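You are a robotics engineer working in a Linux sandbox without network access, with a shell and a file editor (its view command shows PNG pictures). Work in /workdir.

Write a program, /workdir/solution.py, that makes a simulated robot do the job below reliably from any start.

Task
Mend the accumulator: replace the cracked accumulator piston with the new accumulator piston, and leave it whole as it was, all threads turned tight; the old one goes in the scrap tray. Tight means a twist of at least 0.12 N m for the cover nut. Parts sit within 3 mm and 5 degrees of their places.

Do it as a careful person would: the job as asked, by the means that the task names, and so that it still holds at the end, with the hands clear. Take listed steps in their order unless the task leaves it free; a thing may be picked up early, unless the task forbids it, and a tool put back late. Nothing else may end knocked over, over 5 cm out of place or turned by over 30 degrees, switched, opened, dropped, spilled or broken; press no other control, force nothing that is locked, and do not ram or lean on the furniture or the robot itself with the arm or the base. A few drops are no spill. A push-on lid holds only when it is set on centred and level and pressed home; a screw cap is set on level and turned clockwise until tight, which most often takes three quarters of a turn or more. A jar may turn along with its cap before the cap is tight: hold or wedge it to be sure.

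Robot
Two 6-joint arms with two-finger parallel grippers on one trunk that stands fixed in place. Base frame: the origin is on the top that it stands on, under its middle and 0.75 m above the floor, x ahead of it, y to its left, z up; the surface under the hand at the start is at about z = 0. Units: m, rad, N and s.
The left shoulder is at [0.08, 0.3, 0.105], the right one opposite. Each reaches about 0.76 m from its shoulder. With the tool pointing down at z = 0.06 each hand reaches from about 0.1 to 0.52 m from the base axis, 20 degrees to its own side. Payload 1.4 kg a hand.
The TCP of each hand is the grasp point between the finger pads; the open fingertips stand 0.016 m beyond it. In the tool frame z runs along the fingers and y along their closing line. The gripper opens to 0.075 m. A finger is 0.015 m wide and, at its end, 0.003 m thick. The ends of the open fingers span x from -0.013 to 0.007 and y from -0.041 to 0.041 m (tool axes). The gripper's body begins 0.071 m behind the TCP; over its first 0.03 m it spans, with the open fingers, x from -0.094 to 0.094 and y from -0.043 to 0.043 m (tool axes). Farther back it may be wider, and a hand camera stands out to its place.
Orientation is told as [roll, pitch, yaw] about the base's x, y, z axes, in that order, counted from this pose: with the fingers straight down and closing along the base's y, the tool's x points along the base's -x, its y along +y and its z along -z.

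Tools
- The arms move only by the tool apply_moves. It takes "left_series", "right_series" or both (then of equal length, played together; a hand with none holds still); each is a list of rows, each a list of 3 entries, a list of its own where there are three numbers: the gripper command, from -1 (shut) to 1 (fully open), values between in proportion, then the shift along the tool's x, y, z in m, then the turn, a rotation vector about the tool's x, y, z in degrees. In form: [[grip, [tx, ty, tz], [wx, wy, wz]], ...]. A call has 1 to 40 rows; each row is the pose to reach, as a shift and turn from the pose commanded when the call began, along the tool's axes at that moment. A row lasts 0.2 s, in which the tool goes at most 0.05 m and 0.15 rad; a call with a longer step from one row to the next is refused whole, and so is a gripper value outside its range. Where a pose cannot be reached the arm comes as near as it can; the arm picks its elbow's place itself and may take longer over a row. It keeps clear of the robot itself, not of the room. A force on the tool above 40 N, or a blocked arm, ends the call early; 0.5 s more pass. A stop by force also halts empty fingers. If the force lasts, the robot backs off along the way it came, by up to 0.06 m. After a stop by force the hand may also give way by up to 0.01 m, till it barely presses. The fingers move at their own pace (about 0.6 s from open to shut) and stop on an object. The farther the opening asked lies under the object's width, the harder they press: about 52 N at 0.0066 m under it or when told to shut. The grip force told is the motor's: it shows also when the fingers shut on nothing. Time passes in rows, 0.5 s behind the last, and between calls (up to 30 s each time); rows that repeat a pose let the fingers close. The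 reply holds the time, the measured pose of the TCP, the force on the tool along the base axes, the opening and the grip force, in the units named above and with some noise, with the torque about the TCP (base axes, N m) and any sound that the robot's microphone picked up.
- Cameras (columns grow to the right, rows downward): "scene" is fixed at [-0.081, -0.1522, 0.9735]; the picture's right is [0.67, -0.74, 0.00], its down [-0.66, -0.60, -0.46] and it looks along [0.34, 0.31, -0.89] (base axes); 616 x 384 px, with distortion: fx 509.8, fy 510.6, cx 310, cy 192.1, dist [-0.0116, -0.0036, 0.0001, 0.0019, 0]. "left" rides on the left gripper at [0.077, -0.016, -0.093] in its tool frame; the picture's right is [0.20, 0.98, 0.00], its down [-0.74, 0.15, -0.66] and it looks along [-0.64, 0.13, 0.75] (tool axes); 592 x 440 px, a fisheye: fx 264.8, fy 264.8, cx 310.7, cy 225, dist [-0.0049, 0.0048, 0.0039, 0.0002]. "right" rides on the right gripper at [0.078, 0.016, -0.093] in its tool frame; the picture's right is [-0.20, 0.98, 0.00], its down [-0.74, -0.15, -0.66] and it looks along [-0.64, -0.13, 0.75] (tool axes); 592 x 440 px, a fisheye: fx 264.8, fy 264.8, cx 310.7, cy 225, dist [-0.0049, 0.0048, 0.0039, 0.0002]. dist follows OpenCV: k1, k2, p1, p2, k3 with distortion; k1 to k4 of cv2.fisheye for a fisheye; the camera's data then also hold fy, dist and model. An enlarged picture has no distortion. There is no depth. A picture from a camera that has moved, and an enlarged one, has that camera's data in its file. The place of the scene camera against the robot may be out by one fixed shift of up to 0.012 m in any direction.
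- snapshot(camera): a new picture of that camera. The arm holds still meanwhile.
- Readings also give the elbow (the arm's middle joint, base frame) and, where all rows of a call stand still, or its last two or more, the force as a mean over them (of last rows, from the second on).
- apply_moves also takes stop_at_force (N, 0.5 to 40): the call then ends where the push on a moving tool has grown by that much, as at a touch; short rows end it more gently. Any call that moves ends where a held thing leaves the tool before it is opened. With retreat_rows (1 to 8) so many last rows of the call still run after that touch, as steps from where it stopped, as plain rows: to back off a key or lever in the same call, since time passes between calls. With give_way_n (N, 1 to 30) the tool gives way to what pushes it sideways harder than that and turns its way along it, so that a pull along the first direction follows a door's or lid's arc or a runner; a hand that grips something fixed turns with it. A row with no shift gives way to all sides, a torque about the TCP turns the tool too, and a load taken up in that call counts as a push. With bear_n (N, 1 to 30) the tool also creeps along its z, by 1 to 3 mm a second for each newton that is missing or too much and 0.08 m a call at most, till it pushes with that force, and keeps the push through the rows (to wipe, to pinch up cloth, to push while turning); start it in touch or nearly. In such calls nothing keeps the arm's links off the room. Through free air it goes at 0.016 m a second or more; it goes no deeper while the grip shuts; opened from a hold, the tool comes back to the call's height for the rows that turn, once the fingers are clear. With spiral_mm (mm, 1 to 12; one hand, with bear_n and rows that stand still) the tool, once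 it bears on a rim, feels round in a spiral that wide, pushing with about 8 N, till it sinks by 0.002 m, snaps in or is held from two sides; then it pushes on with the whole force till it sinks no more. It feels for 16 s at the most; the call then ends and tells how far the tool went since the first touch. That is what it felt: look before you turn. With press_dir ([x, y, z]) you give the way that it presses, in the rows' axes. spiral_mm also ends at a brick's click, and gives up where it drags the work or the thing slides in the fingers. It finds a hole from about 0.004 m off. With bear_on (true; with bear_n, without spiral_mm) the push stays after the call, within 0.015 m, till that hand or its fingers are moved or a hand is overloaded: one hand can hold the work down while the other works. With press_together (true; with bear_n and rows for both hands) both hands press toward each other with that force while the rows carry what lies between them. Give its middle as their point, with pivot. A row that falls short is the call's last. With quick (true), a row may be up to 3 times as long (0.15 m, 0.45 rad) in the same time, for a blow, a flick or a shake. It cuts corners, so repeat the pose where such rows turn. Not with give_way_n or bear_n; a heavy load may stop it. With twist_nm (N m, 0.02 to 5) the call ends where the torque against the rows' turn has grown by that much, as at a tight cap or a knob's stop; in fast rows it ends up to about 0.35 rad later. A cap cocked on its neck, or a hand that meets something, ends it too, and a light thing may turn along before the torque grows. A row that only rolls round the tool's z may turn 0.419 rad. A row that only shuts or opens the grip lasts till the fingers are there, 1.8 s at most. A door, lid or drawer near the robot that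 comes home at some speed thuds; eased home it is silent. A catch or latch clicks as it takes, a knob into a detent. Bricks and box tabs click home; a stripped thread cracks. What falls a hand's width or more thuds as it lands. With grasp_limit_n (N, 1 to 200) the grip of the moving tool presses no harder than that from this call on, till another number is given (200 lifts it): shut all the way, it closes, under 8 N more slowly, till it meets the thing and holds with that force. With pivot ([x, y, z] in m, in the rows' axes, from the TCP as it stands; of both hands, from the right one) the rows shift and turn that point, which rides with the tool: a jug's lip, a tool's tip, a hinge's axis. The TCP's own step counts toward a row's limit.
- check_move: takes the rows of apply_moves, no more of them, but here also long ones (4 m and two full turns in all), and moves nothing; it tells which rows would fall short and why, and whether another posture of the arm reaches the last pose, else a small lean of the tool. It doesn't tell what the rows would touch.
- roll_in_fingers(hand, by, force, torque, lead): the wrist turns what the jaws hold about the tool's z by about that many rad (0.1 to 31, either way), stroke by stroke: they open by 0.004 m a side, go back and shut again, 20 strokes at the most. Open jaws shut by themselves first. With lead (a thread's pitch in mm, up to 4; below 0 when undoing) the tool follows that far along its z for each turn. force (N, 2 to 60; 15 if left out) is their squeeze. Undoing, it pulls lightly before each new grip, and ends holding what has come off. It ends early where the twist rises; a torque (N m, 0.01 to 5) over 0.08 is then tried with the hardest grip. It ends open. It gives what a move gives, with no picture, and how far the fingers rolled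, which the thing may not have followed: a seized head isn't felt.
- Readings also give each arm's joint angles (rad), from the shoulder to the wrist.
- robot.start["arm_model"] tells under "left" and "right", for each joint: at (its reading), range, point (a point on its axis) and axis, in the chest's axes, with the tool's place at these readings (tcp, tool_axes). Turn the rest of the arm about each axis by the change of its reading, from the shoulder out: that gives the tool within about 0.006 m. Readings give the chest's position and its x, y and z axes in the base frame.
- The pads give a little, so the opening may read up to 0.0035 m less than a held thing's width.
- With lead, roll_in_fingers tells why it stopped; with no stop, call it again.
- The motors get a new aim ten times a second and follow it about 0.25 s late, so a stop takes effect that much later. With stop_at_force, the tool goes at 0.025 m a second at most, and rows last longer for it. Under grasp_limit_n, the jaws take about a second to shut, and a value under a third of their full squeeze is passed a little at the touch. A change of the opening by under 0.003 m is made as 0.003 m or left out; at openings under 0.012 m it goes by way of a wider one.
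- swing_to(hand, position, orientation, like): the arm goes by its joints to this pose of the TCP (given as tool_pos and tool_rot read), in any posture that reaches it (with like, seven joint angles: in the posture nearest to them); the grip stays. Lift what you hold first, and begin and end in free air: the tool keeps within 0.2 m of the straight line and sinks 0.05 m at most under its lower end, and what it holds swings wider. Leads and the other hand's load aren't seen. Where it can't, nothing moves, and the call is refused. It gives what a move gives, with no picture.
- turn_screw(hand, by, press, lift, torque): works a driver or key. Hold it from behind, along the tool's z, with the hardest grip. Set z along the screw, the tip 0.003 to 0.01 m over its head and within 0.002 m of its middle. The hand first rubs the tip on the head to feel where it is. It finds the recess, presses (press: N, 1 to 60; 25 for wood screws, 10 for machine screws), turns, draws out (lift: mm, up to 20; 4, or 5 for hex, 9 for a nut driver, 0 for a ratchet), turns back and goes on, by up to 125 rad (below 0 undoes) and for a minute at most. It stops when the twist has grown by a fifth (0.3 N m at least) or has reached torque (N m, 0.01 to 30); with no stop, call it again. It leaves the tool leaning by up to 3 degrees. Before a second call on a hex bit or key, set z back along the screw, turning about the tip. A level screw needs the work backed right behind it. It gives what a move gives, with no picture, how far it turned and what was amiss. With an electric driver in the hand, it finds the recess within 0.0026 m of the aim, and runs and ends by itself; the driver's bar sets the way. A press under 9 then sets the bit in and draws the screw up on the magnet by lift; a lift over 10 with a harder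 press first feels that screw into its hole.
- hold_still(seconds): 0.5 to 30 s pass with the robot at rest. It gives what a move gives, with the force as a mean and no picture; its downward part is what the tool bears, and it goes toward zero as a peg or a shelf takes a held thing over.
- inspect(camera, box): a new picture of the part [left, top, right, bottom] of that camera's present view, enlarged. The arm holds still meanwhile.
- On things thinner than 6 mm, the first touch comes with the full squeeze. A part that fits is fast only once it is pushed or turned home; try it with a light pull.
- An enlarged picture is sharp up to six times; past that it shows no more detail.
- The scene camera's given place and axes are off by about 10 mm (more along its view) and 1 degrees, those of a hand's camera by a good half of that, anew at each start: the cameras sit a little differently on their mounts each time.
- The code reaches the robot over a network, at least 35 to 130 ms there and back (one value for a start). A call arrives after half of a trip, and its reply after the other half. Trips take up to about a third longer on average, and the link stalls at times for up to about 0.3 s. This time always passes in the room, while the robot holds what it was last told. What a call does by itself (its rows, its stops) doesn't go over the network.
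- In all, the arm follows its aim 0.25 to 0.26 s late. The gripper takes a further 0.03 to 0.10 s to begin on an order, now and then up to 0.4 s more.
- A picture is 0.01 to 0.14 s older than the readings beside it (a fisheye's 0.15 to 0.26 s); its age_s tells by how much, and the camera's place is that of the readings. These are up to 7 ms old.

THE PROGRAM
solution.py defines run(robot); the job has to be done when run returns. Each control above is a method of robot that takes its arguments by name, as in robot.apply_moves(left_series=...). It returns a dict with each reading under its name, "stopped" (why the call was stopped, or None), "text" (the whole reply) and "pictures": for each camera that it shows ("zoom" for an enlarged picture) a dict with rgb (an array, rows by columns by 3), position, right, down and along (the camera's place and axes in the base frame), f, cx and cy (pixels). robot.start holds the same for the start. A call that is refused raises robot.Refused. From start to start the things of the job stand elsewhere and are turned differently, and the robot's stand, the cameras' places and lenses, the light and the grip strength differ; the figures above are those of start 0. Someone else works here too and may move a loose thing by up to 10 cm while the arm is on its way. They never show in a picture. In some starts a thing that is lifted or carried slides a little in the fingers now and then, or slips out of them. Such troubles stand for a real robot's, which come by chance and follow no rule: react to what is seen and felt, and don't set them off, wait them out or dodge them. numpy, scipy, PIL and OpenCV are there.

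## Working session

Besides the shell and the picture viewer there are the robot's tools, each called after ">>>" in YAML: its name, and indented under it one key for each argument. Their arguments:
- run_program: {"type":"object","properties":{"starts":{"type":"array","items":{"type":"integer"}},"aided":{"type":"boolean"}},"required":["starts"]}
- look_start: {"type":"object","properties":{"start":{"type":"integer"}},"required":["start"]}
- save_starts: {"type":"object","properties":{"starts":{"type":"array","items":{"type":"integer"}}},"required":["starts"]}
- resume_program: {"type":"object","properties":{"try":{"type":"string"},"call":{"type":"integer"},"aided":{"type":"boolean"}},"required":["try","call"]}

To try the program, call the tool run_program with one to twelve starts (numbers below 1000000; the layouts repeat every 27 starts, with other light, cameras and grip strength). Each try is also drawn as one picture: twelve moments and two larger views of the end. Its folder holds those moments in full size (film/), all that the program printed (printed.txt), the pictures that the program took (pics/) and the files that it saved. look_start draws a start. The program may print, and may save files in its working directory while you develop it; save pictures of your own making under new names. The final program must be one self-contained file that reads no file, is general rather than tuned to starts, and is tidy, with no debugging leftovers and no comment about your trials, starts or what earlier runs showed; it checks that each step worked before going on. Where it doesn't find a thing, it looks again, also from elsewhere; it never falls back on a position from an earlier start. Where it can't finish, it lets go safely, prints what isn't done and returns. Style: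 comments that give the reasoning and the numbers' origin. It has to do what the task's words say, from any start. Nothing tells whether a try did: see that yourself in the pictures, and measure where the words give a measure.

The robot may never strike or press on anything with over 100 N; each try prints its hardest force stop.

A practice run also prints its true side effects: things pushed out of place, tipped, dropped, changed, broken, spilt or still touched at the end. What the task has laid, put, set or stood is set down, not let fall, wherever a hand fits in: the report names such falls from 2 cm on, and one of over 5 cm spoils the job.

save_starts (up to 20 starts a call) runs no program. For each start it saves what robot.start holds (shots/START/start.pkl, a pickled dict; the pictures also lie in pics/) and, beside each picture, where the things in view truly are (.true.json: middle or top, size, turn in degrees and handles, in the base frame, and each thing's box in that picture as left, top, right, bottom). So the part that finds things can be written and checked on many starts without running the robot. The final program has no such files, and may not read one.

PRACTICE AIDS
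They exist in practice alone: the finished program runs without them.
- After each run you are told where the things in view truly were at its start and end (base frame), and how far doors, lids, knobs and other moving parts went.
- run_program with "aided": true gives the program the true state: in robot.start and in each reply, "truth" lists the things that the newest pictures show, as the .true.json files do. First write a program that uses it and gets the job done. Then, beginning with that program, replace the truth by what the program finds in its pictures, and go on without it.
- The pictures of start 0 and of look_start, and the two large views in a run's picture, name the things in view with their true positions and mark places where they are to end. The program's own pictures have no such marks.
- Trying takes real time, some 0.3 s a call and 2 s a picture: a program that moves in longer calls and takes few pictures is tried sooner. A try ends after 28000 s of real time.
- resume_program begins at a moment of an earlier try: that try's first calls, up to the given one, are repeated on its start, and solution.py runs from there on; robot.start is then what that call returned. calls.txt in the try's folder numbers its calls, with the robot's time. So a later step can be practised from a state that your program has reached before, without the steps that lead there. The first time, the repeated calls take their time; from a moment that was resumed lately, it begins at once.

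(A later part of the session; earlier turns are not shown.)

>>> run_program:
  starts: [212,213,214,215,216,217,218,219,220,221,222,223]

```text
start 212: the program ran to its end; ended at 1679 s after 999 calls; force stops 0; side effects: none; picture: runs/061_start212/film.png
truly, at the start (base frame, m): new accumulator piston middle [0.242, 0.173, 0.022], turned -153.0 degrees; accumulator cover middle [0.298, 0.08, 0.067], turned -90.0 degrees; cover nut middle [0.338, 0.08, 0.065], turned -90.0 degrees; cover nut middle [0.258, 0.126, 0.065], turned -90.0 degrees; cover nut middle [0.259, 0.034, 0.065], turned -90.0 degrees; scrap tray top [0.219, -0.146, 0.004], turned 20.0 degrees; pump cover middle [0.36, -0.35, 0.012], turned -90.0 degrees; outer rotor middle [0.25, -0.375, 0.006], turned -90.0 degrees; leaflet middle [0.53, 0.08, 0.133], turned -82.0 degrees; scrap tray middle [0.219, -0.146, 0.014], turned 20.0 degrees; pump body middle [0.285, -0.52, 0.018], turned -90.0 degrees; pump dowel middle [0.405, -0.555, 0.017], turned -90.0 degrees; leaflet middle [0.614, -0.52, 0.133], turned -90.0 degrees; pump dowel middle [0.405, -0.595, 0.017], turned -90.0 degrees; inner rotor middle [0.415, 0.6, 0.028], turned -92.0 degrees; pump screw middle [0.405, -0.635, 0.014], turned -90.0 degrees
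truly, at the end (base frame, m): new accumulator piston middle [0.285, 0.08, 0.05], turned -132.0 degrees; accumulator cover middle [0.298, 0.08, 0.067], turned -90.0 degrees; cover nut middle [0.338, 0.08, 0.064], turned 60.0 degrees; cover nut middle [0.259, 0.126, 0.064], turned 53.0 degrees; cover nut middle [0.259, 0.034, 0.064], turned 46.0 degrees; cracked accumulator piston middle [0.218, -0.149, 0.026], turned -116.0 degrees; scrap tray top [0.219, -0.146, 0.004], turned 20.0 degrees; outer rotor middle [0.25, -0.375, 0.006], turned -90.0 degrees; pump body middle [0.285, -0.52, 0.018], turned -90.0 degrees; pump cover middle [0.36, -0.35, 0.012], turned -90.0 degrees; pump dowel middle [0.405, -0.555, 0.017], turned -90.0 degrees; scrap tray middle [0.219, -0.146, 0.014], turned 20.0 degrees; pump dowel middle [0.405, -0.595, 0.017], turned -90.0 degrees; inner rotor middle [0.415, 0.6, 0.028], turned -92.0 degrees; cross screwdriver middle [0.29, -0.745, 0.015], turned -110.0 degrees; leaflet middle [0.614, -0.52, 0.133], turned -90.0 degrees
The accumulator is mended and the cracked piston is in the scrap tray.

start 213: the program ran to its end; ended at 1659 s after 1011 calls; force stops 0; side effects: none; picture: runs/061_start213/film.png
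truly, at the start (base frame, m): new accumulator piston middle [0.126, -0.091, 0.022], turned -142.0 degrees; accumulator cover middle [0.298, 0.03, 0.067], turned -90.0 degrees; cover nut middle [0.338, 0.03, 0.065], turned -90.0 degrees; cover nut middle [0.258, 0.076, 0.065], turned -90.0 degrees; cover nut middle [0.259, -0.016, 0.065], turned -90.0 degrees; scrap tray top [0.415, 0.035, 0.004], turned 7.0 degrees; pump cover middle [0.36, -0.4, 0.012], turned -90.0 degrees; outer rotor middle [0.25, -0.425, 0.006], turned -90.0 degrees; inner rotor middle [0.415, 0.55, 0.028], turned -92.0 degrees; scrap tray middle [0.415, 0.035, 0.014], turned 7.0 degrees; leaflet middle [0.609, 0.058, 0.133], turned -93.0 degrees; pump body middle [0.285, -0.57, 0.018], turned -90.0 degrees; pump dowel middle [0.405, -0.605, 0.017], turned -90.0 degrees; leaflet middle [0.614, -0.57, 0.133], turned -90.0 degrees; pump dowel middle [0.405, -0.645, 0.017], turned -90.0 degrees; pump screw middle [0.405, -0.685, 0.014], turned -90.0 degrees
truly, at the end (base frame, m): accumulator cover middle [0.298, 0.03, 0.067], turned -90.0 degrees; cover nut middle [0.338, 0.03, 0.064], turned 56.0 degrees; cover nut middle [0.259, 0.076, 0.064], turned 53.0 degrees; cover nut middle [0.259, -0.016, 0.064], turned 39.0 degrees; cracked accumulator piston middle [0.414, 0.036, 0.026], turned -76.0 degrees; scrap tray top [0.415, 0.035, 0.004], turned 7.0 degrees; outer rotor middle [0.25, -0.425, 0.006], turned -90.0 degrees; pump cover middle [0.36, -0.4, 0.012], turned -90.0 degrees; pump body middle [0.285, -0.57, 0.018], turned -90.0 degrees; inner rotor middle [0.415, 0.55, 0.028], turned -92.0 degrees; pump dowel middle [0.405, -0.605, 0.017], turned -90.0 degrees; pump dowel middle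 [0.405, -0.645, 0.017], turned -90.0 degrees; leaflet middle [0.614, -0.57, 0.133], turned -90.0 degrees; cross screwdriver middle [0.29, -0.795, 0.015], turned -110.0 degrees; scrap tray middle [0.415, 0.035, 0.014], turned 7.0 degrees
The accumulator is mended and the cracked piston is in the scrap tray.

start 214: the program ran to its end; ended at 1607 s after 982 calls; force stops 0; side effects: none; picture: runs/061_start214/film.png
truly, at the start (base frame, m): new accumulator piston middle [0.222, 0.253, 0.022], turned -154.0 degrees; accumulator cover middle [0.198, 0.08, 0.067], turned -90.0 degrees; cover nut middle [0.238, 0.08, 0.065], turned -90.0 degrees; cover nut middle [0.158, 0.126, 0.065], turned -90.0 degrees; cover nut middle [0.159, 0.034, 0.065], turned -90.0 degrees; scrap tray top [0.161, -0.116, 0.004], turned 130.0 degrees; leaflet middle [0.491, 0.186, 0.133], turned -94.0 degrees; pump cover middle [0.26, -0.35, 0.012], turned -90.0 degrees; leaflet middle [0.514, -0.52, 0.133], turned -90.0 degrees; outer rotor middle [0.15, -0.375, 0.006], turned -90.0 degrees; pump dowel middle [0.305, -0.555, 0.017], turned -90.0 degrees; scrap tray middle [0.161, -0.116, 0.014], turned 130.0 degrees; pump body middle [0.185, -0.52, 0.018], turned -90.0 degrees; pump dowel middle [0.305, -0.595, 0.017], turned -90.0 degrees; pump screw middle [0.305, -0.635, 0.014], turned -90.0 degrees; inner rotor middle [0.315, 0.6, 0.028], turned -92.0 degrees
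truly, at the end (base frame, m): new accumulator piston middle [0.185, 0.08, 0.05], turned 160.0 degrees; accumulator cover middle [0.198, 0.079, 0.067], turned -90.0 degrees; cover nut middle [0.238, 0.08, 0.064], turned 49.0 degrees; cover nut middle [0.158, 0.126, 0.064], turned -87.0 degrees; cover nut middle [0.159, 0.034, 0.064], turned 91.0 degrees; cracked accumulator piston middle [0.163, -0.12, 0.026], turned -106.0 degrees; scrap tray top [0.161, -0.116, 0.004], turned 130.0 degrees; pump cover middle [0.26, -0.35, 0.012], turned -90.0 degrees; outer rotor middle [0.15, -0.375, 0.006], turned -90.0 degrees; pump body middle [0.185, -0.52, 0.018], turned -90.0 degrees; pump dowel middle [0.305, -0.555, 0.017], turned -90.0 degrees; inner rotor middle [0.315, 0.6, 0.028], turned -92.0 degrees; leaflet middle [0.514, -0.52, 0.133], turned -90.0 degrees; leaflet middle [0.491, 0.186, 0.133], turned -94.0 degrees; scrap tray middle [0.161, -0.116, 0.014], turned 130.0 degrees; cross screwdriver middle [0.19, -0.745, 0.015], turned -110.0 degrees
The accumulator is mended and the cracked piston is in the scrap tray.

start 215: the program ran to its end; ended at 1619 s after 941 calls; force stops 0; side effects: none; picture: runs/061_start215/film.png
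truly, at the start (base frame, m): new accumulator piston middle [0.367, 0.151, 0.022], turned 77.0 degrees; accumulator cover middle [0.248, 0.08, 0.067], turned -90.0 degrees; cover nut middle [0.288, 0.08, 0.065], turned -90.0 degrees; cover nut middle [0.208, 0.126, 0.065], turned -90.0 degrees; cover nut middle [0.209, 0.034, 0.065], turned -90.0 degrees; scrap tray top [0.32, -0.1, 0.004], turned -90.0 degrees; pump cover middle [0.31, -0.35, 0.012], turned -90.0 degrees; leaflet middle [0.555, 0.137, 0.133], turned -92.0 degrees; scrap tray middle [0.32, -0.1, 0.014], turned -90.0 degrees; outer rotor middle [0.2, -0.375, 0.006], turned -90.0 degrees; leaflet middle [0.564, -0.52, 0.133], turned -90.0 degrees; pump dowel middle [0.355, -0.555, 0.017], turned -90.0 degrees; pump body middle [0.235, -0.52, 0.018], turned -90.0 degrees; pump dowel middle [0.355, -0.595, 0.017], turned -90.0 degrees; inner rotor middle [0.365, 0.6, 0.028], turned -92.0 degrees; pump screw middle [0.355, -0.635, 0.014], turned -90.0 degrees
truly, at the end (base frame, m): new accumulator piston middle [0.235, 0.08, 0.05], turned 51.0 degrees; accumulator cover middle [0.248, 0.08, 0.067], turned -90.0 degrees; cover nut middle [0.288, 0.08, 0.064], turned 53.0 degrees; cover nut middle [0.209, 0.126, 0.064], turned 50.0 degrees; cover nut middle [0.209, 0.034, 0.064], turned -80.0 degrees; cracked accumulator piston middle [0.321, -0.1, 0.026], turned -96.0 degrees; scrap tray top [0.32, -0.1, 0.004], turned -90.0 degrees; outer rotor middle [0.2, -0.375, 0.006], turned -90.0 degrees; pump cover middle [0.31, -0.35, 0.012], turned -90.0 degrees; pump body middle [0.235, -0.52, 0.018], turned -90.0 degrees; pump dowel middle [0.355, -0.555, 0.017], turned -90.0 degrees; pump dowel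 middle [0.355, -0.595, 0.017], turned -90.0 degrees; inner rotor middle [0.365, 0.6, 0.028], turned -92.0 degrees; scrap tray middle [0.32, -0.1, 0.014], turned -90.0 degrees; leaflet middle [0.564, -0.52, 0.133], turned -90.0 degrees; cross screwdriver middle [0.24, -0.745, 0.015], turned -110.0 degrees
The accumulator is mended and the cracked piston is in the scrap tray.

start 216: the program ran to its end; ended at 1576 s after 953 calls; force stops 1, the hardest at 40 N; side effects: none; picture: runs/061_start216/film.png
truly, at the start (base frame, m): new accumulator piston middle [0.131, 0.0, 0.022], turned -3.0 degrees; accumulator cover middle [0.248, 0.13, 0.067], turned -90.0 degrees; cover nut middle [0.288, 0.13, 0.065], turned -90.0 degrees; cover nut middle [0.208, 0.176, 0.065], turned -90.0 degrees; cover nut middle [0.209, 0.084, 0.065], turned -90.0 degrees; scrap tray top [0.258, -0.073, 0.004], turned -5.0 degrees; pump cover middle [0.31, -0.3, 0.012], turned -90.0 degrees; leaflet middle [0.526, 0.196, 0.133], turned -92.0 degrees; outer rotor middle [0.2, -0.325, 0.006], turned -90.0 degrees; pump dowel middle [0.355, -0.505, 0.017], turned -90.0 degrees; leaflet middle [0.564, -0.47, 0.133], turned -90.0 degrees; pump body middle [0.235, -0.47, 0.018], turned -90.0 degrees; pump dowel middle [0.355, -0.545, 0.017], turned -90.0 degrees; scrap tray middle [0.258, -0.073, 0.014], turned -5.0 degrees; pump screw middle [0.355, -0.585, 0.014], turned -90.0 degrees; pump screw middle [0.355, -0.625, 0.014], turned -90.0 degrees
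truly, at the end (base frame, m): accumulator cover middle [0.248, 0.13, 0.067], turned -90.0 degrees; cover nut middle [0.288, 0.13, 0.064], turned 56.0 degrees; cover nut middle [0.209, 0.176, 0.064], turned 60.0 degrees; cover nut middle [0.209, 0.084, 0.064], turned 43.0 degrees; cracked accumulator piston middle [0.258, -0.073, 0.026], turned -109.0 degrees; scrap tray top [0.258, -0.073, 0.004], turned -5.0 degrees; pump body middle [0.235, -0.47, 0.018], turned -90.0 degrees; outer rotor middle [0.2, -0.325, 0.006], turned -90.0 degrees; pump cover middle [0.31, -0.3, 0.012], turned -90.0 degrees; pump dowel middle [0.355, -0.505, 0.017], turned -90.0 degrees; pump dowel middle [0.355, -0.545, 0.017], turned -90.0 degrees; inner rotor middle [0.365, 0.65, 0.028], turned -92.0 degrees; cross screwdriver middle [0.24, -0.695, 0.015], turned -110.0 degrees; leaflet middle [0.564, -0.47, 0.133], turned -90.0 degrees; leaflet middle [0.526, 0.196, 0.133], turned -92.0 degrees; scrap tray middle [0.258, -0.073, 0.014], turned -5.0 degrees
The accumulator is mended and the cracked piston is in the scrap tray.

start 217: the program ran to its end; ended at 1522 s after 929 calls; force stops 0; side effects: none; picture: runs/061_start217/film.png
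truly, at the start (base frame, m): new accumulator piston middle [0.106, 0.099, 0.022], turned 72.0 degrees; accumulator cover middle [0.248, 0.13, 0.067], turned -90.0 degrees; cover nut middle [0.288, 0.13, 0.065], turned -90.0 degrees; cover nut middle [0.208, 0.176, 0.065], turned -90.0 degrees; cover nut middle [0.209, 0.084, 0.065], turned -90.0 degrees; scrap tray top [0.266, -0.053, 0.004], turned 41.0 degrees; pump cover middle [0.31, -0.3, 0.012], turned -90.0 degrees; outer rotor middle [0.2, -0.325, 0.006], turned -90.0 degrees; leaflet middle [0.564, -0.47, 0.133], turned -90.0 degrees; pump dowel middle [0.355, -0.505, 0.017], turned -90.0 degrees; pump body middle [0.235, -0.47, 0.018], turned -90.0 degrees; leaflet middle [0.552, 0.072, 0.133], turned -93.0 degrees; pump dowel middle [0.355, -0.545, 0.017], turned -90.0 degrees; scrap tray middle [0.266, -0.053, 0.014], turned 41.0 degrees; pump screw middle [0.355, -0.585, 0.014], turned -90.0 degrees; pump screw middle [0.355, -0.625, 0.014], turned -90.0 degrees
truly, at the end (base frame, m): accumulator cover middle [0.248, 0.13, 0.067], turned -90.0 degrees; cover nut middle [0.288, 0.13, 0.064], turned 64.0 degrees; cover nut middle [0.209, 0.176, 0.064], turned 63.0 degrees; cover nut middle [0.209, 0.084, 0.064], turned 46.0 degrees; cracked accumulator piston middle [0.264, -0.053, 0.026], turned -107.0 degrees; scrap tray top [0.266, -0.053, 0.004], turned 41.0 degrees; pump body middle [0.235, -0.47, 0.018], turned -90.0 degrees; outer rotor middle [0.2, -0.325, 0.006], turned -90.0 degrees; pump cover middle [0.31, -0.3, 0.012], turned -90.0 degrees; pump dowel middle [0.355, -0.505, 0.017], turned -90.0 degrees; pump dowel middle [0.355, -0.545, 0.017], turned -90.0 degrees; cross screwdriver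 middle [0.24, -0.695, 0.015], turned -110.0 degrees; inner rotor middle [0.365, 0.65, 0.028], turned -92.0 degrees; leaflet middle [0.564, -0.47, 0.133], turned -90.0 degrees; scrap tray middle [0.266, -0.053, 0.014], turned 41.0 degrees
The accumulator is mended and the cracked piston is in the scrap tray.

start 218: the program ran to its end; ended at 1703 s after 990 calls; force stops 0; side effects: none; picture: runs/061_start218/film.png
truly, at the start (base frame, m): new accumulator piston middle [0.09, -0.07, 0.022], turned -17.0 degrees; accumulator cover middle [0.298, 0.03, 0.067], turned -90.0 degrees; cover nut middle [0.338, 0.03, 0.065], turned -90.0 degrees; cover nut middle [0.258, 0.076, 0.065], turned -90.0 degrees; cover nut middle [0.259, -0.016, 0.065], turned -90.0 degrees; scrap tray top [0.42, 0.066, 0.004], turned -36.0 degrees; pump cover middle [0.36, -0.4, 0.012], turned -90.0 degrees; outer rotor middle [0.25, -0.425, 0.006], turned -90.0 degrees; scrap tray middle [0.42, 0.066, 0.014], turned -36.0 degrees; inner rotor middle [0.415, 0.55, 0.028], turned -92.0 degrees; pump body middle [0.285, -0.57, 0.018], turned -90.0 degrees; pump dowel middle [0.405, -0.605, 0.017], turned -90.0 degrees; leaflet middle [0.614, 0.03, 0.133], turned -90.0 degrees; leaflet middle [0.614, -0.57, 0.133], turned -90.0 degrees; pump dowel middle [0.405, -0.645, 0.017], turned -90.0 degrees; pump screw middle [0.405, -0.685, 0.014], turned -90.0 degrees
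truly, at the end (base frame, m): accumulator cover middle [0.298, 0.03, 0.067], turned -90.0 degrees; cover nut middle [0.338, 0.03, 0.064], turned 58.0 degrees; cover nut middle [0.259, 0.076, 0.064], turned 51.0 degrees; cover nut middle [0.259, -0.016, 0.064], turned 40.0 degrees; cracked accumulator piston middle [0.426, 0.065, 0.026], turned -75.0 degrees; scrap tray top [0.42, 0.066, 0.004], turned -36.0 degrees; outer rotor middle [0.25, -0.425, 0.006], turned -90.0 degrees; pump cover middle [0.36, -0.4, 0.012], turned -90.0 degrees; pump body middle [0.285, -0.57, 0.018], turned -90.0 degrees; inner rotor middle [0.415, 0.55, 0.028], turned -92.0 degrees; pump dowel middle [0.405, -0.605, 0.017], turned -90.0 degrees; pump dowel middle [0.405, -0.645, 0.017], turned -90.0 degrees; leaflet middle [0.614, -0.57, 0.133], turned -90.0 degrees; scrap tray middle [0.42, 0.066, 0.014], turned -36.0 degrees; cross screwdriver middle [0.29, -0.795, 0.015], turned -110.0 degrees
Beginning anew with the new piston: it slipped from the fingers.
The accumulator is mended and the cracked piston is in the scrap tray.

start 219: the program ran to its end; ended at 1615 s after 935 calls; force stops 0; side effects: none; picture: runs/061_start219/film.png
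truly, at the start (base frame, m): new accumulator piston middle [0.411, 0.205, 0.022], turned 92.0 degrees; accumulator cover middle [0.298, 0.08, 0.067], turned -90.0 degrees; cover nut middle [0.338, 0.08, 0.065], turned -90.0 degrees; cover nut middle [0.258, 0.126, 0.065], turned -90.0 degrees; cover nut middle [0.259, 0.034, 0.065], turned -90.0 degrees; scrap tray top [0.328, -0.021, 0.004], turned 8.0 degrees; pump cover middle [0.36, -0.35, 0.012], turned -90.0 degrees; outer rotor middle [0.25, -0.375, 0.006], turned -90.0 degrees; leaflet middle [0.59, 0.121, 0.133], turned -87.0 degrees; pump body middle [0.285, -0.52, 0.018], turned -90.0 degrees; pump dowel middle [0.405, -0.555, 0.017], turned -90.0 degrees; scrap tray middle [0.328, -0.021, 0.014], turned 8.0 degrees; leaflet middle [0.614, -0.52, 0.133], turned -90.0 degrees; pump dowel middle [0.405, -0.595, 0.017], turned -90.0 degrees; inner rotor middle [0.415, 0.6, 0.028], turned -92.0 degrees; pump screw middle [0.405, -0.635, 0.014], turned -90.0 degrees
truly, at the end (base frame, m): new accumulator piston middle [0.285, 0.08, 0.05], turned 62.0 degrees; accumulator cover middle [0.298, 0.08, 0.067], turned -90.0 degrees; cover nut middle [0.338, 0.08, 0.064], turned 56.0 degrees; cover nut middle [0.259, 0.126, 0.064], turned 58.0 degrees; cover nut middle [0.259, 0.034, 0.064], turned 47.0 degrees; cracked accumulator piston middle [0.33, -0.021, 0.026], turned -96.0 degrees; scrap tray top [0.328, -0.021, 0.004], turned 8.0 degrees; outer rotor middle [0.25, -0.375, 0.006], turned -90.0 degrees; pump body middle [0.285, -0.52, 0.018], turned -90.0 degrees; pump cover middle [0.36, -0.35, 0.012], turned -90.0 degrees; pump dowel middle [0.405, -0.555, 0.017], turned -90.0 degrees; pump dowel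 middle [0.405, -0.595, 0.017], turned -90.0 degrees; inner rotor middle [0.415, 0.6, 0.028], turned -92.0 degrees; cross screwdriver middle [0.29, -0.745, 0.015], turned -110.0 degrees; leaflet middle [0.614, -0.52, 0.133], turned -90.0 degrees; scrap tray middle [0.328, -0.021, 0.014], turned 8.0 degrees
The accumulator is mended and the cracked piston is in the scrap tray.

start 220: the program ran to its end; ended at 1609 s after 954 calls; force stops 0; side effects: none; picture: runs/061_start220/film.png
truly, at the start (base frame, m): new accumulator piston middle [0.304, -0.057, 0.022], turned 126.0 degrees; accumulator cover middle [0.298, 0.08, 0.067], turned -90.0 degrees; cover nut middle [0.338, 0.08, 0.065], turned -90.0 degrees; cover nut middle [0.258, 0.126, 0.065], turned -90.0 degrees; cover nut middle [0.259, 0.034, 0.065], turned -90.0 degrees; scrap tray top [0.401, 0.101, 0.004], turned 84.0 degrees; pump cover middle [0.36, -0.35, 0.012], turned -90.0 degrees; outer rotor middle [0.25, -0.375, 0.006], turned -90.0 degrees; scrap tray middle [0.401, 0.101, 0.014], turned 84.0 degrees; pump body middle [0.285, -0.52, 0.018], turned -90.0 degrees; pump dowel middle [0.405, -0.555, 0.017], turned -90.0 degrees; leaflet middle [0.594, 0.052, 0.133], turned -91.0 degrees; leaflet middle [0.614, -0.52, 0.133], turned -90.0 degrees; pump dowel middle [0.405, -0.595, 0.017], turned -90.0 degrees; inner rotor middle [0.415, 0.6, 0.028], turned -92.0 degrees; pump screw middle [0.405, -0.635, 0.014], turned -90.0 degrees
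truly, at the end (base frame, m): accumulator cover middle [0.298, 0.08, 0.067], turned -90.0 degrees; cover nut middle [0.338, 0.08, 0.064], turned 63.0 degrees; cover nut middle [0.258, 0.126, 0.064], turned 116.0 degrees; cover nut middle [0.259, 0.034, 0.064], turned 47.0 degrees; cracked accumulator piston middle [0.402, 0.102, 0.026], turned -76.0 degrees; scrap tray top [0.401, 0.101, 0.004], turned 84.0 degrees; outer rotor middle [0.25, -0.375, 0.006], turned -90.0 degrees; pump body middle [0.285, -0.52, 0.018], turned -90.0 degrees; pump cover middle [0.36, -0.35, 0.012], turned -90.0 degrees; pump dowel middle [0.405, -0.555, 0.017], turned -90.0 degrees; pump dowel middle [0.405, -0.595, 0.017], turned -90.0 degrees; inner rotor middle [0.415, 0.6, 0.028], turned -92.0 degrees; pump screw middle [0.405, -0.635, 0.014], turned -90.0 degrees; pump screw middle [0.405, -0.675, 0.014], turned -90.0 degrees; cross screwdriver middle [0.29, -0.745, 0.015], turned -110.0 degrees; scrap tray middle [0.401, 0.101, 0.014], turned 84.0 degrees
The accumulator is mended and the cracked piston is in the scrap tray.

start 221: the program ran to its end; ended at 1964 s after 1375 calls; force stops 0; side effects: none; picture: runs/061_start221/film.png
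truly, at the start (base frame, m): new accumulator piston middle [0.213, 0.318, 0.022], turned 35.0 degrees; accumulator cover middle [0.198, 0.18, 0.067], turned -90.0 degrees; cover nut middle [0.238, 0.18, 0.065], turned -90.0 degrees; cover nut middle [0.158, 0.226, 0.065], turned -90.0 degrees; cover nut middle [0.159, 0.134, 0.065], turned -90.0 degrees; scrap tray top [0.27, 0.0, 0.004], turned -90.0 degrees; leaflet middle [0.514, -0.42, 0.133], turned -90.0 degrees; pump cover middle [0.26, -0.25, 0.012], turned -90.0 degrees; leaflet middle [0.456, 0.179, 0.133], turned -90.0 degrees; pump dowel middle [0.305, -0.455, 0.017], turned -90.0 degrees; pump dowel middle [0.305, -0.495, 0.017], turned -90.0 degrees; pump body middle [0.185, -0.42, 0.018], turned -90.0 degrees; pump screw middle [0.305, -0.535, 0.014], turned -90.0 degrees; pump screw middle [0.305, -0.575, 0.014], turned -90.0 degrees; scrap tray middle [0.27, 0.0, 0.014], turned -90.0 degrees; cross screwdriver middle [0.19, -0.645, 0.015], turned -110.0 degrees
truly, at the end (base frame, m): new accumulator piston middle [0.185, 0.18, 0.05], turned -48.0 degrees; accumulator cover middle [0.198, 0.18, 0.067], turned -90.0 degrees; cover nut middle [0.238, 0.18, 0.064], turned 67.0 degrees; cover nut middle [0.158, 0.226, 0.064], turned -56.0 degrees; cover nut middle [0.159, 0.134, 0.064], turned -92.0 degrees; cracked accumulator piston middle [0.27, 0.0, 0.026], turned -101.0 degrees; scrap tray top [0.27, 0.0, 0.004], turned -90.0 degrees; pump body middle [0.185, -0.42, 0.018], turned -90.0 degrees; pump dowel middle [0.305, -0.455, 0.017], turned -90.0 degrees; pump dowel middle [0.305, -0.495, 0.017], turned -90.0 degrees; pump screw middle [0.305, -0.535, 0.014], turned -90.0 degrees;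 outer rotor middle [0.15, -0.275, 0.006], turned -90.0 degrees; pump cover middle [0.26, -0.25, 0.012], turned -90.0 degrees; pump screw middle [0.305, -0.575, 0.014], turned -90.0 degrees; leaflet middle [0.514, -0.42, 0.133], turned -90.0 degrees; cross screwdriver middle [0.19, -0.645, 0.015], turned -110.0 degrees
The accumulator is mended and the cracked piston is in the scrap tray.

start 222: the program ran to its end; ended at 1534 s after 906 calls; force stops 0; side effects: none; picture: runs/061_start222/film.png
truly, at the start (base frame, m): new accumulator piston middle [0.348, -0.027, 0.022], turned -148.0 degrees; accumulator cover middle [0.248, 0.08, 0.067], turned -90.0 degrees; cover nut middle [0.288, 0.08, 0.065], turned -90.0 degrees; cover nut middle [0.208, 0.126, 0.065], turned -90.0 degrees; cover nut middle [0.209, 0.034, 0.065], turned -90.0 degrees; scrap tray top [0.217, -0.083, 0.004], turned -157.0 degrees; pump cover middle [0.31, -0.35, 0.012], turned -90.0 degrees; leaflet middle [0.542, 0.11, 0.133], turned -95.0 degrees; outer rotor middle [0.2, -0.375, 0.006], turned -90.0 degrees; leaflet middle [0.564, -0.52, 0.133], turned -90.0 degrees; pump dowel middle [0.355, -0.555, 0.017], turned -90.0 degrees; pump body middle [0.235, -0.52, 0.018], turned -90.0 degrees; scrap tray middle [0.217, -0.083, 0.014], turned -157.0 degrees; pump dowel middle [0.355, -0.595, 0.017], turned -90.0 degrees; inner rotor middle [0.365, 0.6, 0.028], turned -92.0 degrees; pump screw middle [0.355, -0.635, 0.014], turned -90.0 degrees
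truly, at the end (base frame, m): accumulator cover middle [0.248, 0.08, 0.067], turned -90.0 degrees; cover nut middle [0.288, 0.08, 0.064], turned 56.0 degrees; cover nut middle [0.209, 0.126, 0.064], turned 51.0 degrees; cover nut middle [0.209, 0.034, 0.064], turned -82.0 degrees; cracked accumulator piston middle [0.217, -0.082, 0.026], turned -106.0 degrees; scrap tray top [0.217, -0.083, 0.004], turned -157.0 degrees; outer rotor middle [0.2, -0.375, 0.006], turned -90.0 degrees; pump body middle [0.235, -0.52, 0.018], turned -90.0 degrees; pump cover middle [0.31, -0.35, 0.012], turned -90.0 degrees; pump dowel middle [0.355, -0.555, 0.017], turned -90.0 degrees; pump dowel middle [0.355, -0.595, 0.017], turned -90.0 degrees; inner rotor middle [0.365, 0.6, 0.028], turned -92.0 degrees; leaflet middle [0.564, -0.52, 0.133], turned -90.0 degrees; scrap tray middle [0.217, -0.083, 0.014], turned -157.0 degrees; cross screwdriver middle [0.24, -0.745, 0.015], turned -110.0 degrees; leaflet middle [0.542, 0.11, 0.133], turned -95.0 degrees
The accumulator is mended and the cracked piston is in the scrap tray.

start 223: the program ran to its end; ended at 1607 s after 932 calls; force stops 0; side effects: none; picture: runs/061_start223/film.png
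truly, at the start (base frame, m): new accumulator piston middle [0.211, 0.21, 0.022], turned -128.0 degrees; accumulator cover middle [0.298, 0.08, 0.067], turned -90.0 degrees; cover nut middle [0.338, 0.08, 0.065], turned -90.0 degrees; cover nut middle [0.258, 0.126, 0.065], turned -90.0 degrees; cover nut middle [0.259, 0.034, 0.065], turned -90.0 degrees; scrap tray top [0.37, -0.1, 0.004], turned -90.0 degrees; leaflet middle [0.507, 0.211, 0.133], turned -99.0 degrees; pump cover middle [0.36, -0.35, 0.012], turned -90.0 degrees; outer rotor middle [0.25, -0.375, 0.006], turned -90.0 degrees; scrap tray middle [0.37, -0.1, 0.014], turned -90.0 degrees; pump body middle [0.285, -0.52, 0.018], turned -90.0 degrees; pump dowel middle [0.405, -0.555, 0.017], turned -90.0 degrees; leaflet middle [0.614, -0.52, 0.133], turned -90.0 degrees; pump dowel middle [0.405, -0.595, 0.017], turned -90.0 degrees; inner rotor middle [0.415, 0.6, 0.028], turned -92.0 degrees; pump screw middle [0.405, -0.635, 0.014], turned -90.0 degrees
truly, at the end (base frame, m): new accumulator piston middle [0.284, 0.08, 0.05], turned -143.0 degrees; accumulator cover middle [0.298, 0.08, 0.067], turned -90.0 degrees; cover nut middle [0.338, 0.08, 0.064], turned 55.0 degrees; cover nut middle [0.259, 0.126, 0.064], turned 55.0 degrees; cover nut middle [0.259, 0.034, 0.064], turned 48.0 degrees; cracked accumulator piston middle [0.372, -0.103, 0.026], turned -99.0 degrees; scrap tray top [0.37, -0.1, 0.004], turned -90.0 degrees; outer rotor middle [0.25, -0.375, 0.006], turned -90.0 degrees; pump body middle [0.285, -0.52, 0.018], turned -90.0 degrees; pump cover middle [0.36, -0.35, 0.012], turned -90.0 degrees; pump dowel middle [0.405, -0.555, 0.017], turned -90.0 degrees; inner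 rotor middle [0.415, 0.6, 0.028], turned -92.0 degrees; pump dowel middle [0.405, -0.595, 0.017], turned -90.0 degrees; leaflet middle [0.507, 0.211, 0.133], turned -99.0 degrees; scrap tray middle [0.37, -0.1, 0.014], turned -90.0 degrees; cross screwdriver middle [0.29, -0.745, 0.015], turned -110.0 degrees
The accumulator is mended and the cracked piston is in the scrap tray.
```

```bash
cd /workdir; for r in runs/061_*; do echo $(basename $r) twist: $(grep -h " twist " $r/trace.txt | awk '{printf "%s ", $3}') seat: $(grep -h "above its seat" $r/trace.txt | awk '{printf "%s ", $5}') $(grep -c "True cost" $r/trace.txt); done; grep -B6 -A4 '!! stopped.*force' runs/061_start216/trace.txt | grep -v leeway | cut -c1-200; grep "==" runs/061_start221/trace.txt | tr '\n' ';'; grep -A40 "lost new" runs/061_start218/trace.txt | grep -v leeway | head -24 | cut -c1-110
```

```text
061_start212 twist: -0.17 0.39 -0.09 0.39 -0.16 0.33 seat: -0.2 0.9 0.3 -1.2 -1.6 -0.6 0
061_start213 twist: -0.15 0.4 -0.14 0.37 -0.07 0.39 seat: -0.5 2.0 0.2 -1.2 -0.7 -1.9 0
061_start214 twist: -0.21 0.37 -0.16 0.31 0.4 -0.12 0.43 seat: -0.7 2.6 0.0 -0.8 -1.9 -1.6 0
061_start215 twist: -0.11 0.36 -0.15 0.34 -0.2 0.36 seat: -0.9 0.9 -0.1 -1.6 -1.7 -1.0 0
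061_start216 twist: -0.04 0.27 0.39 -0.1 0.32 0.37 -0.09 0.33 seat: -0.9 -2.0 -0.0 -2.9 -2.1 -1.4 0
061_start217 twist: -0.06 0.28 0.38 -0.15 0.34 -0.13 0.31 0.37 seat: -0.8 1.1 0.2 -0.1 -1.5 -1.2 0
061_start218 twist: -0.17 0.39 -0.1 0.38 -0.17 0.41 seat: -0.4 1.7 0.1 -1.2 -0.9 -0.7 0
061_start219 twist: -0.1 0.39 -0.17 0.37 -0.19 0.36 seat: -0.9 1.8 0.4 -2.2 -1.1 -1.0 0
061_start220 twist: -0.08 0.36 -0.14 0.32 0.41 -0.06 0.37 seat: -0.5 1.4 0.2 -2.1 -2.2 -1.0 0
061_start221 twist: -0.2 0.4 -0.11 0.36 -0.14 0.39 seat: -0.6 -1.5 0.1 -1.8 -1.2 -2.1 0
061_start222 twist: -0.13 0.34 -0.15 0.3 0.36 -0.1 0.35 seat: -0.4 -0.1 0.1 -1.5 -0.3 -1.7 0
061_start223 twist: -0.2 0.38 -0.21 0.34 -0.14 0.34 seat: -0.3 -1.3 0.1 0.1 -1.4 -1.4 0
225       seat cover nut 0.79/1.00 0.0 -0.2 4.6 0.1 0.0 -1.1
226    down [ 0.2  0.3 -0.3]
228    shut cover nut 0.0143 44.9
232       sight 0.56/0.73 0.8 -0.7 0.3 -0.2 -0.2 0.0
232       seat cover nut 0.77/1.00 -0.0 -0.2 5.2 0.1 -0.0 -1.1
233    down [-0.1 -0.2 -0.9]
235    !! stopped in row 1 (left hand): the force on the tool passed its limit at 40 N (the readings are from after the stop); the commanded pose is now the measured one
235    shut cover nut 0.0143 50.6
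241       sight 0.55/0.73 -0.2 0.2 -0.3 -0.0 0.1 0.0
241       seat cover nut 0.75/1.00 0.0 -0.2 5.8 0.1 0.0 -1.6
57 == take cover nut t 124.3;158 == put cover nut t 288.7;170 == take cover nut t 303.7;478 == put cover nut t 669.7;491 == take cover nut t 685.5;586 == put cover nut t 839.2;600 == take cover t 856.2;610 == put cover t 870.7;623 == take spring t 888.0;633 == put spring t 903.8;646 == take cracked piston t 920.1;656 == put cracked piston t 935.1;673 == take new piston t 955.7;688 == put new piston t 978.4;702 == take spring t 998.6;715 == put spring t 1017.4;729 == take cover t 1036.5;742 == put cover t 1057.0;760 == take cover nut t 1084.0;773 == put cover nut t 1103.4;889 == take cover nut t 1300.1;911 == put cover nut t 1333.0;911 == relay cover nut t 1333.0;924 == take cover nut t 1348.4;938 == put cover nut t 1367.8;1241 == take cover nut t 1733.9;1256 == put cover nut t 1756.7;1375 == end t 1964.0;507 == lost new piston t 882.9
508 == take new piston t 884.1
511       spot new piston 20 0.88/1.00 107.2 -69.7 3.2 -0.4 0.3 -0.1
512    approach 0 lean 0.00 False cost 0.0
515       spot new piston 15 0.87/1.00 106.1 -69.8 4.2 -0.6 0.4 -0.1
517       spot new piston 5 0.77/0.96 105.5 -70.2 4.6 -0.6 0.5 -0.1
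522    shut new piston 0.015 53.5
523 == put new piston t 906.1
526       sight 0.77/0.81 0.1 1.6 0.4 -0.1 -0.0 -0.0
526       held new piston 0.67/0.73 -1.0 -0.2 40.6 0.9 -0.3 -82.6
530       sight 0.78/0.80 -0.5 -0.3 0.0 0.0 0.1 -0.1
530       held new piston 0.67/0.74 -1.0 -0.2 40.8 0.7 -0.2 -82.7
530    off [0.5 1.2 0. ]
534       sight 0.80/0.82 0.1 -0.0 0.3 -0.0 -0.1 -0.0
534       held new piston 0.66/0.72 -1.2 -0.1 40.9 0.7 -0.3 -82.7
534    off [ 0.1  0.3 -1.1]
535    entered to 4.0 [2.9, -2.2, 1.3]
537       sight 0.80/0.86 0.3 -0.1 -0.3 0.0 -0.0 0.0
537       held new piston 0.25/0.21 -0.4 -0.2 38.3 1.2 -1.9 -82.6
537    above its seat -0.4 [-1.1, 1.0, 3.4]
541       sight 0.78/0.86 0.1 0.6 0.7 -0.0 0.1 0.1
541       seat new piston 0.81/1.00 -0.0 0.0 -0.3 -0.1 -0.0 -0.0
541 == take spring t 933.5
544       spot spring 20 0.95/1.00 397.3 299.1 0.2 0.4 0.1 48.6
```

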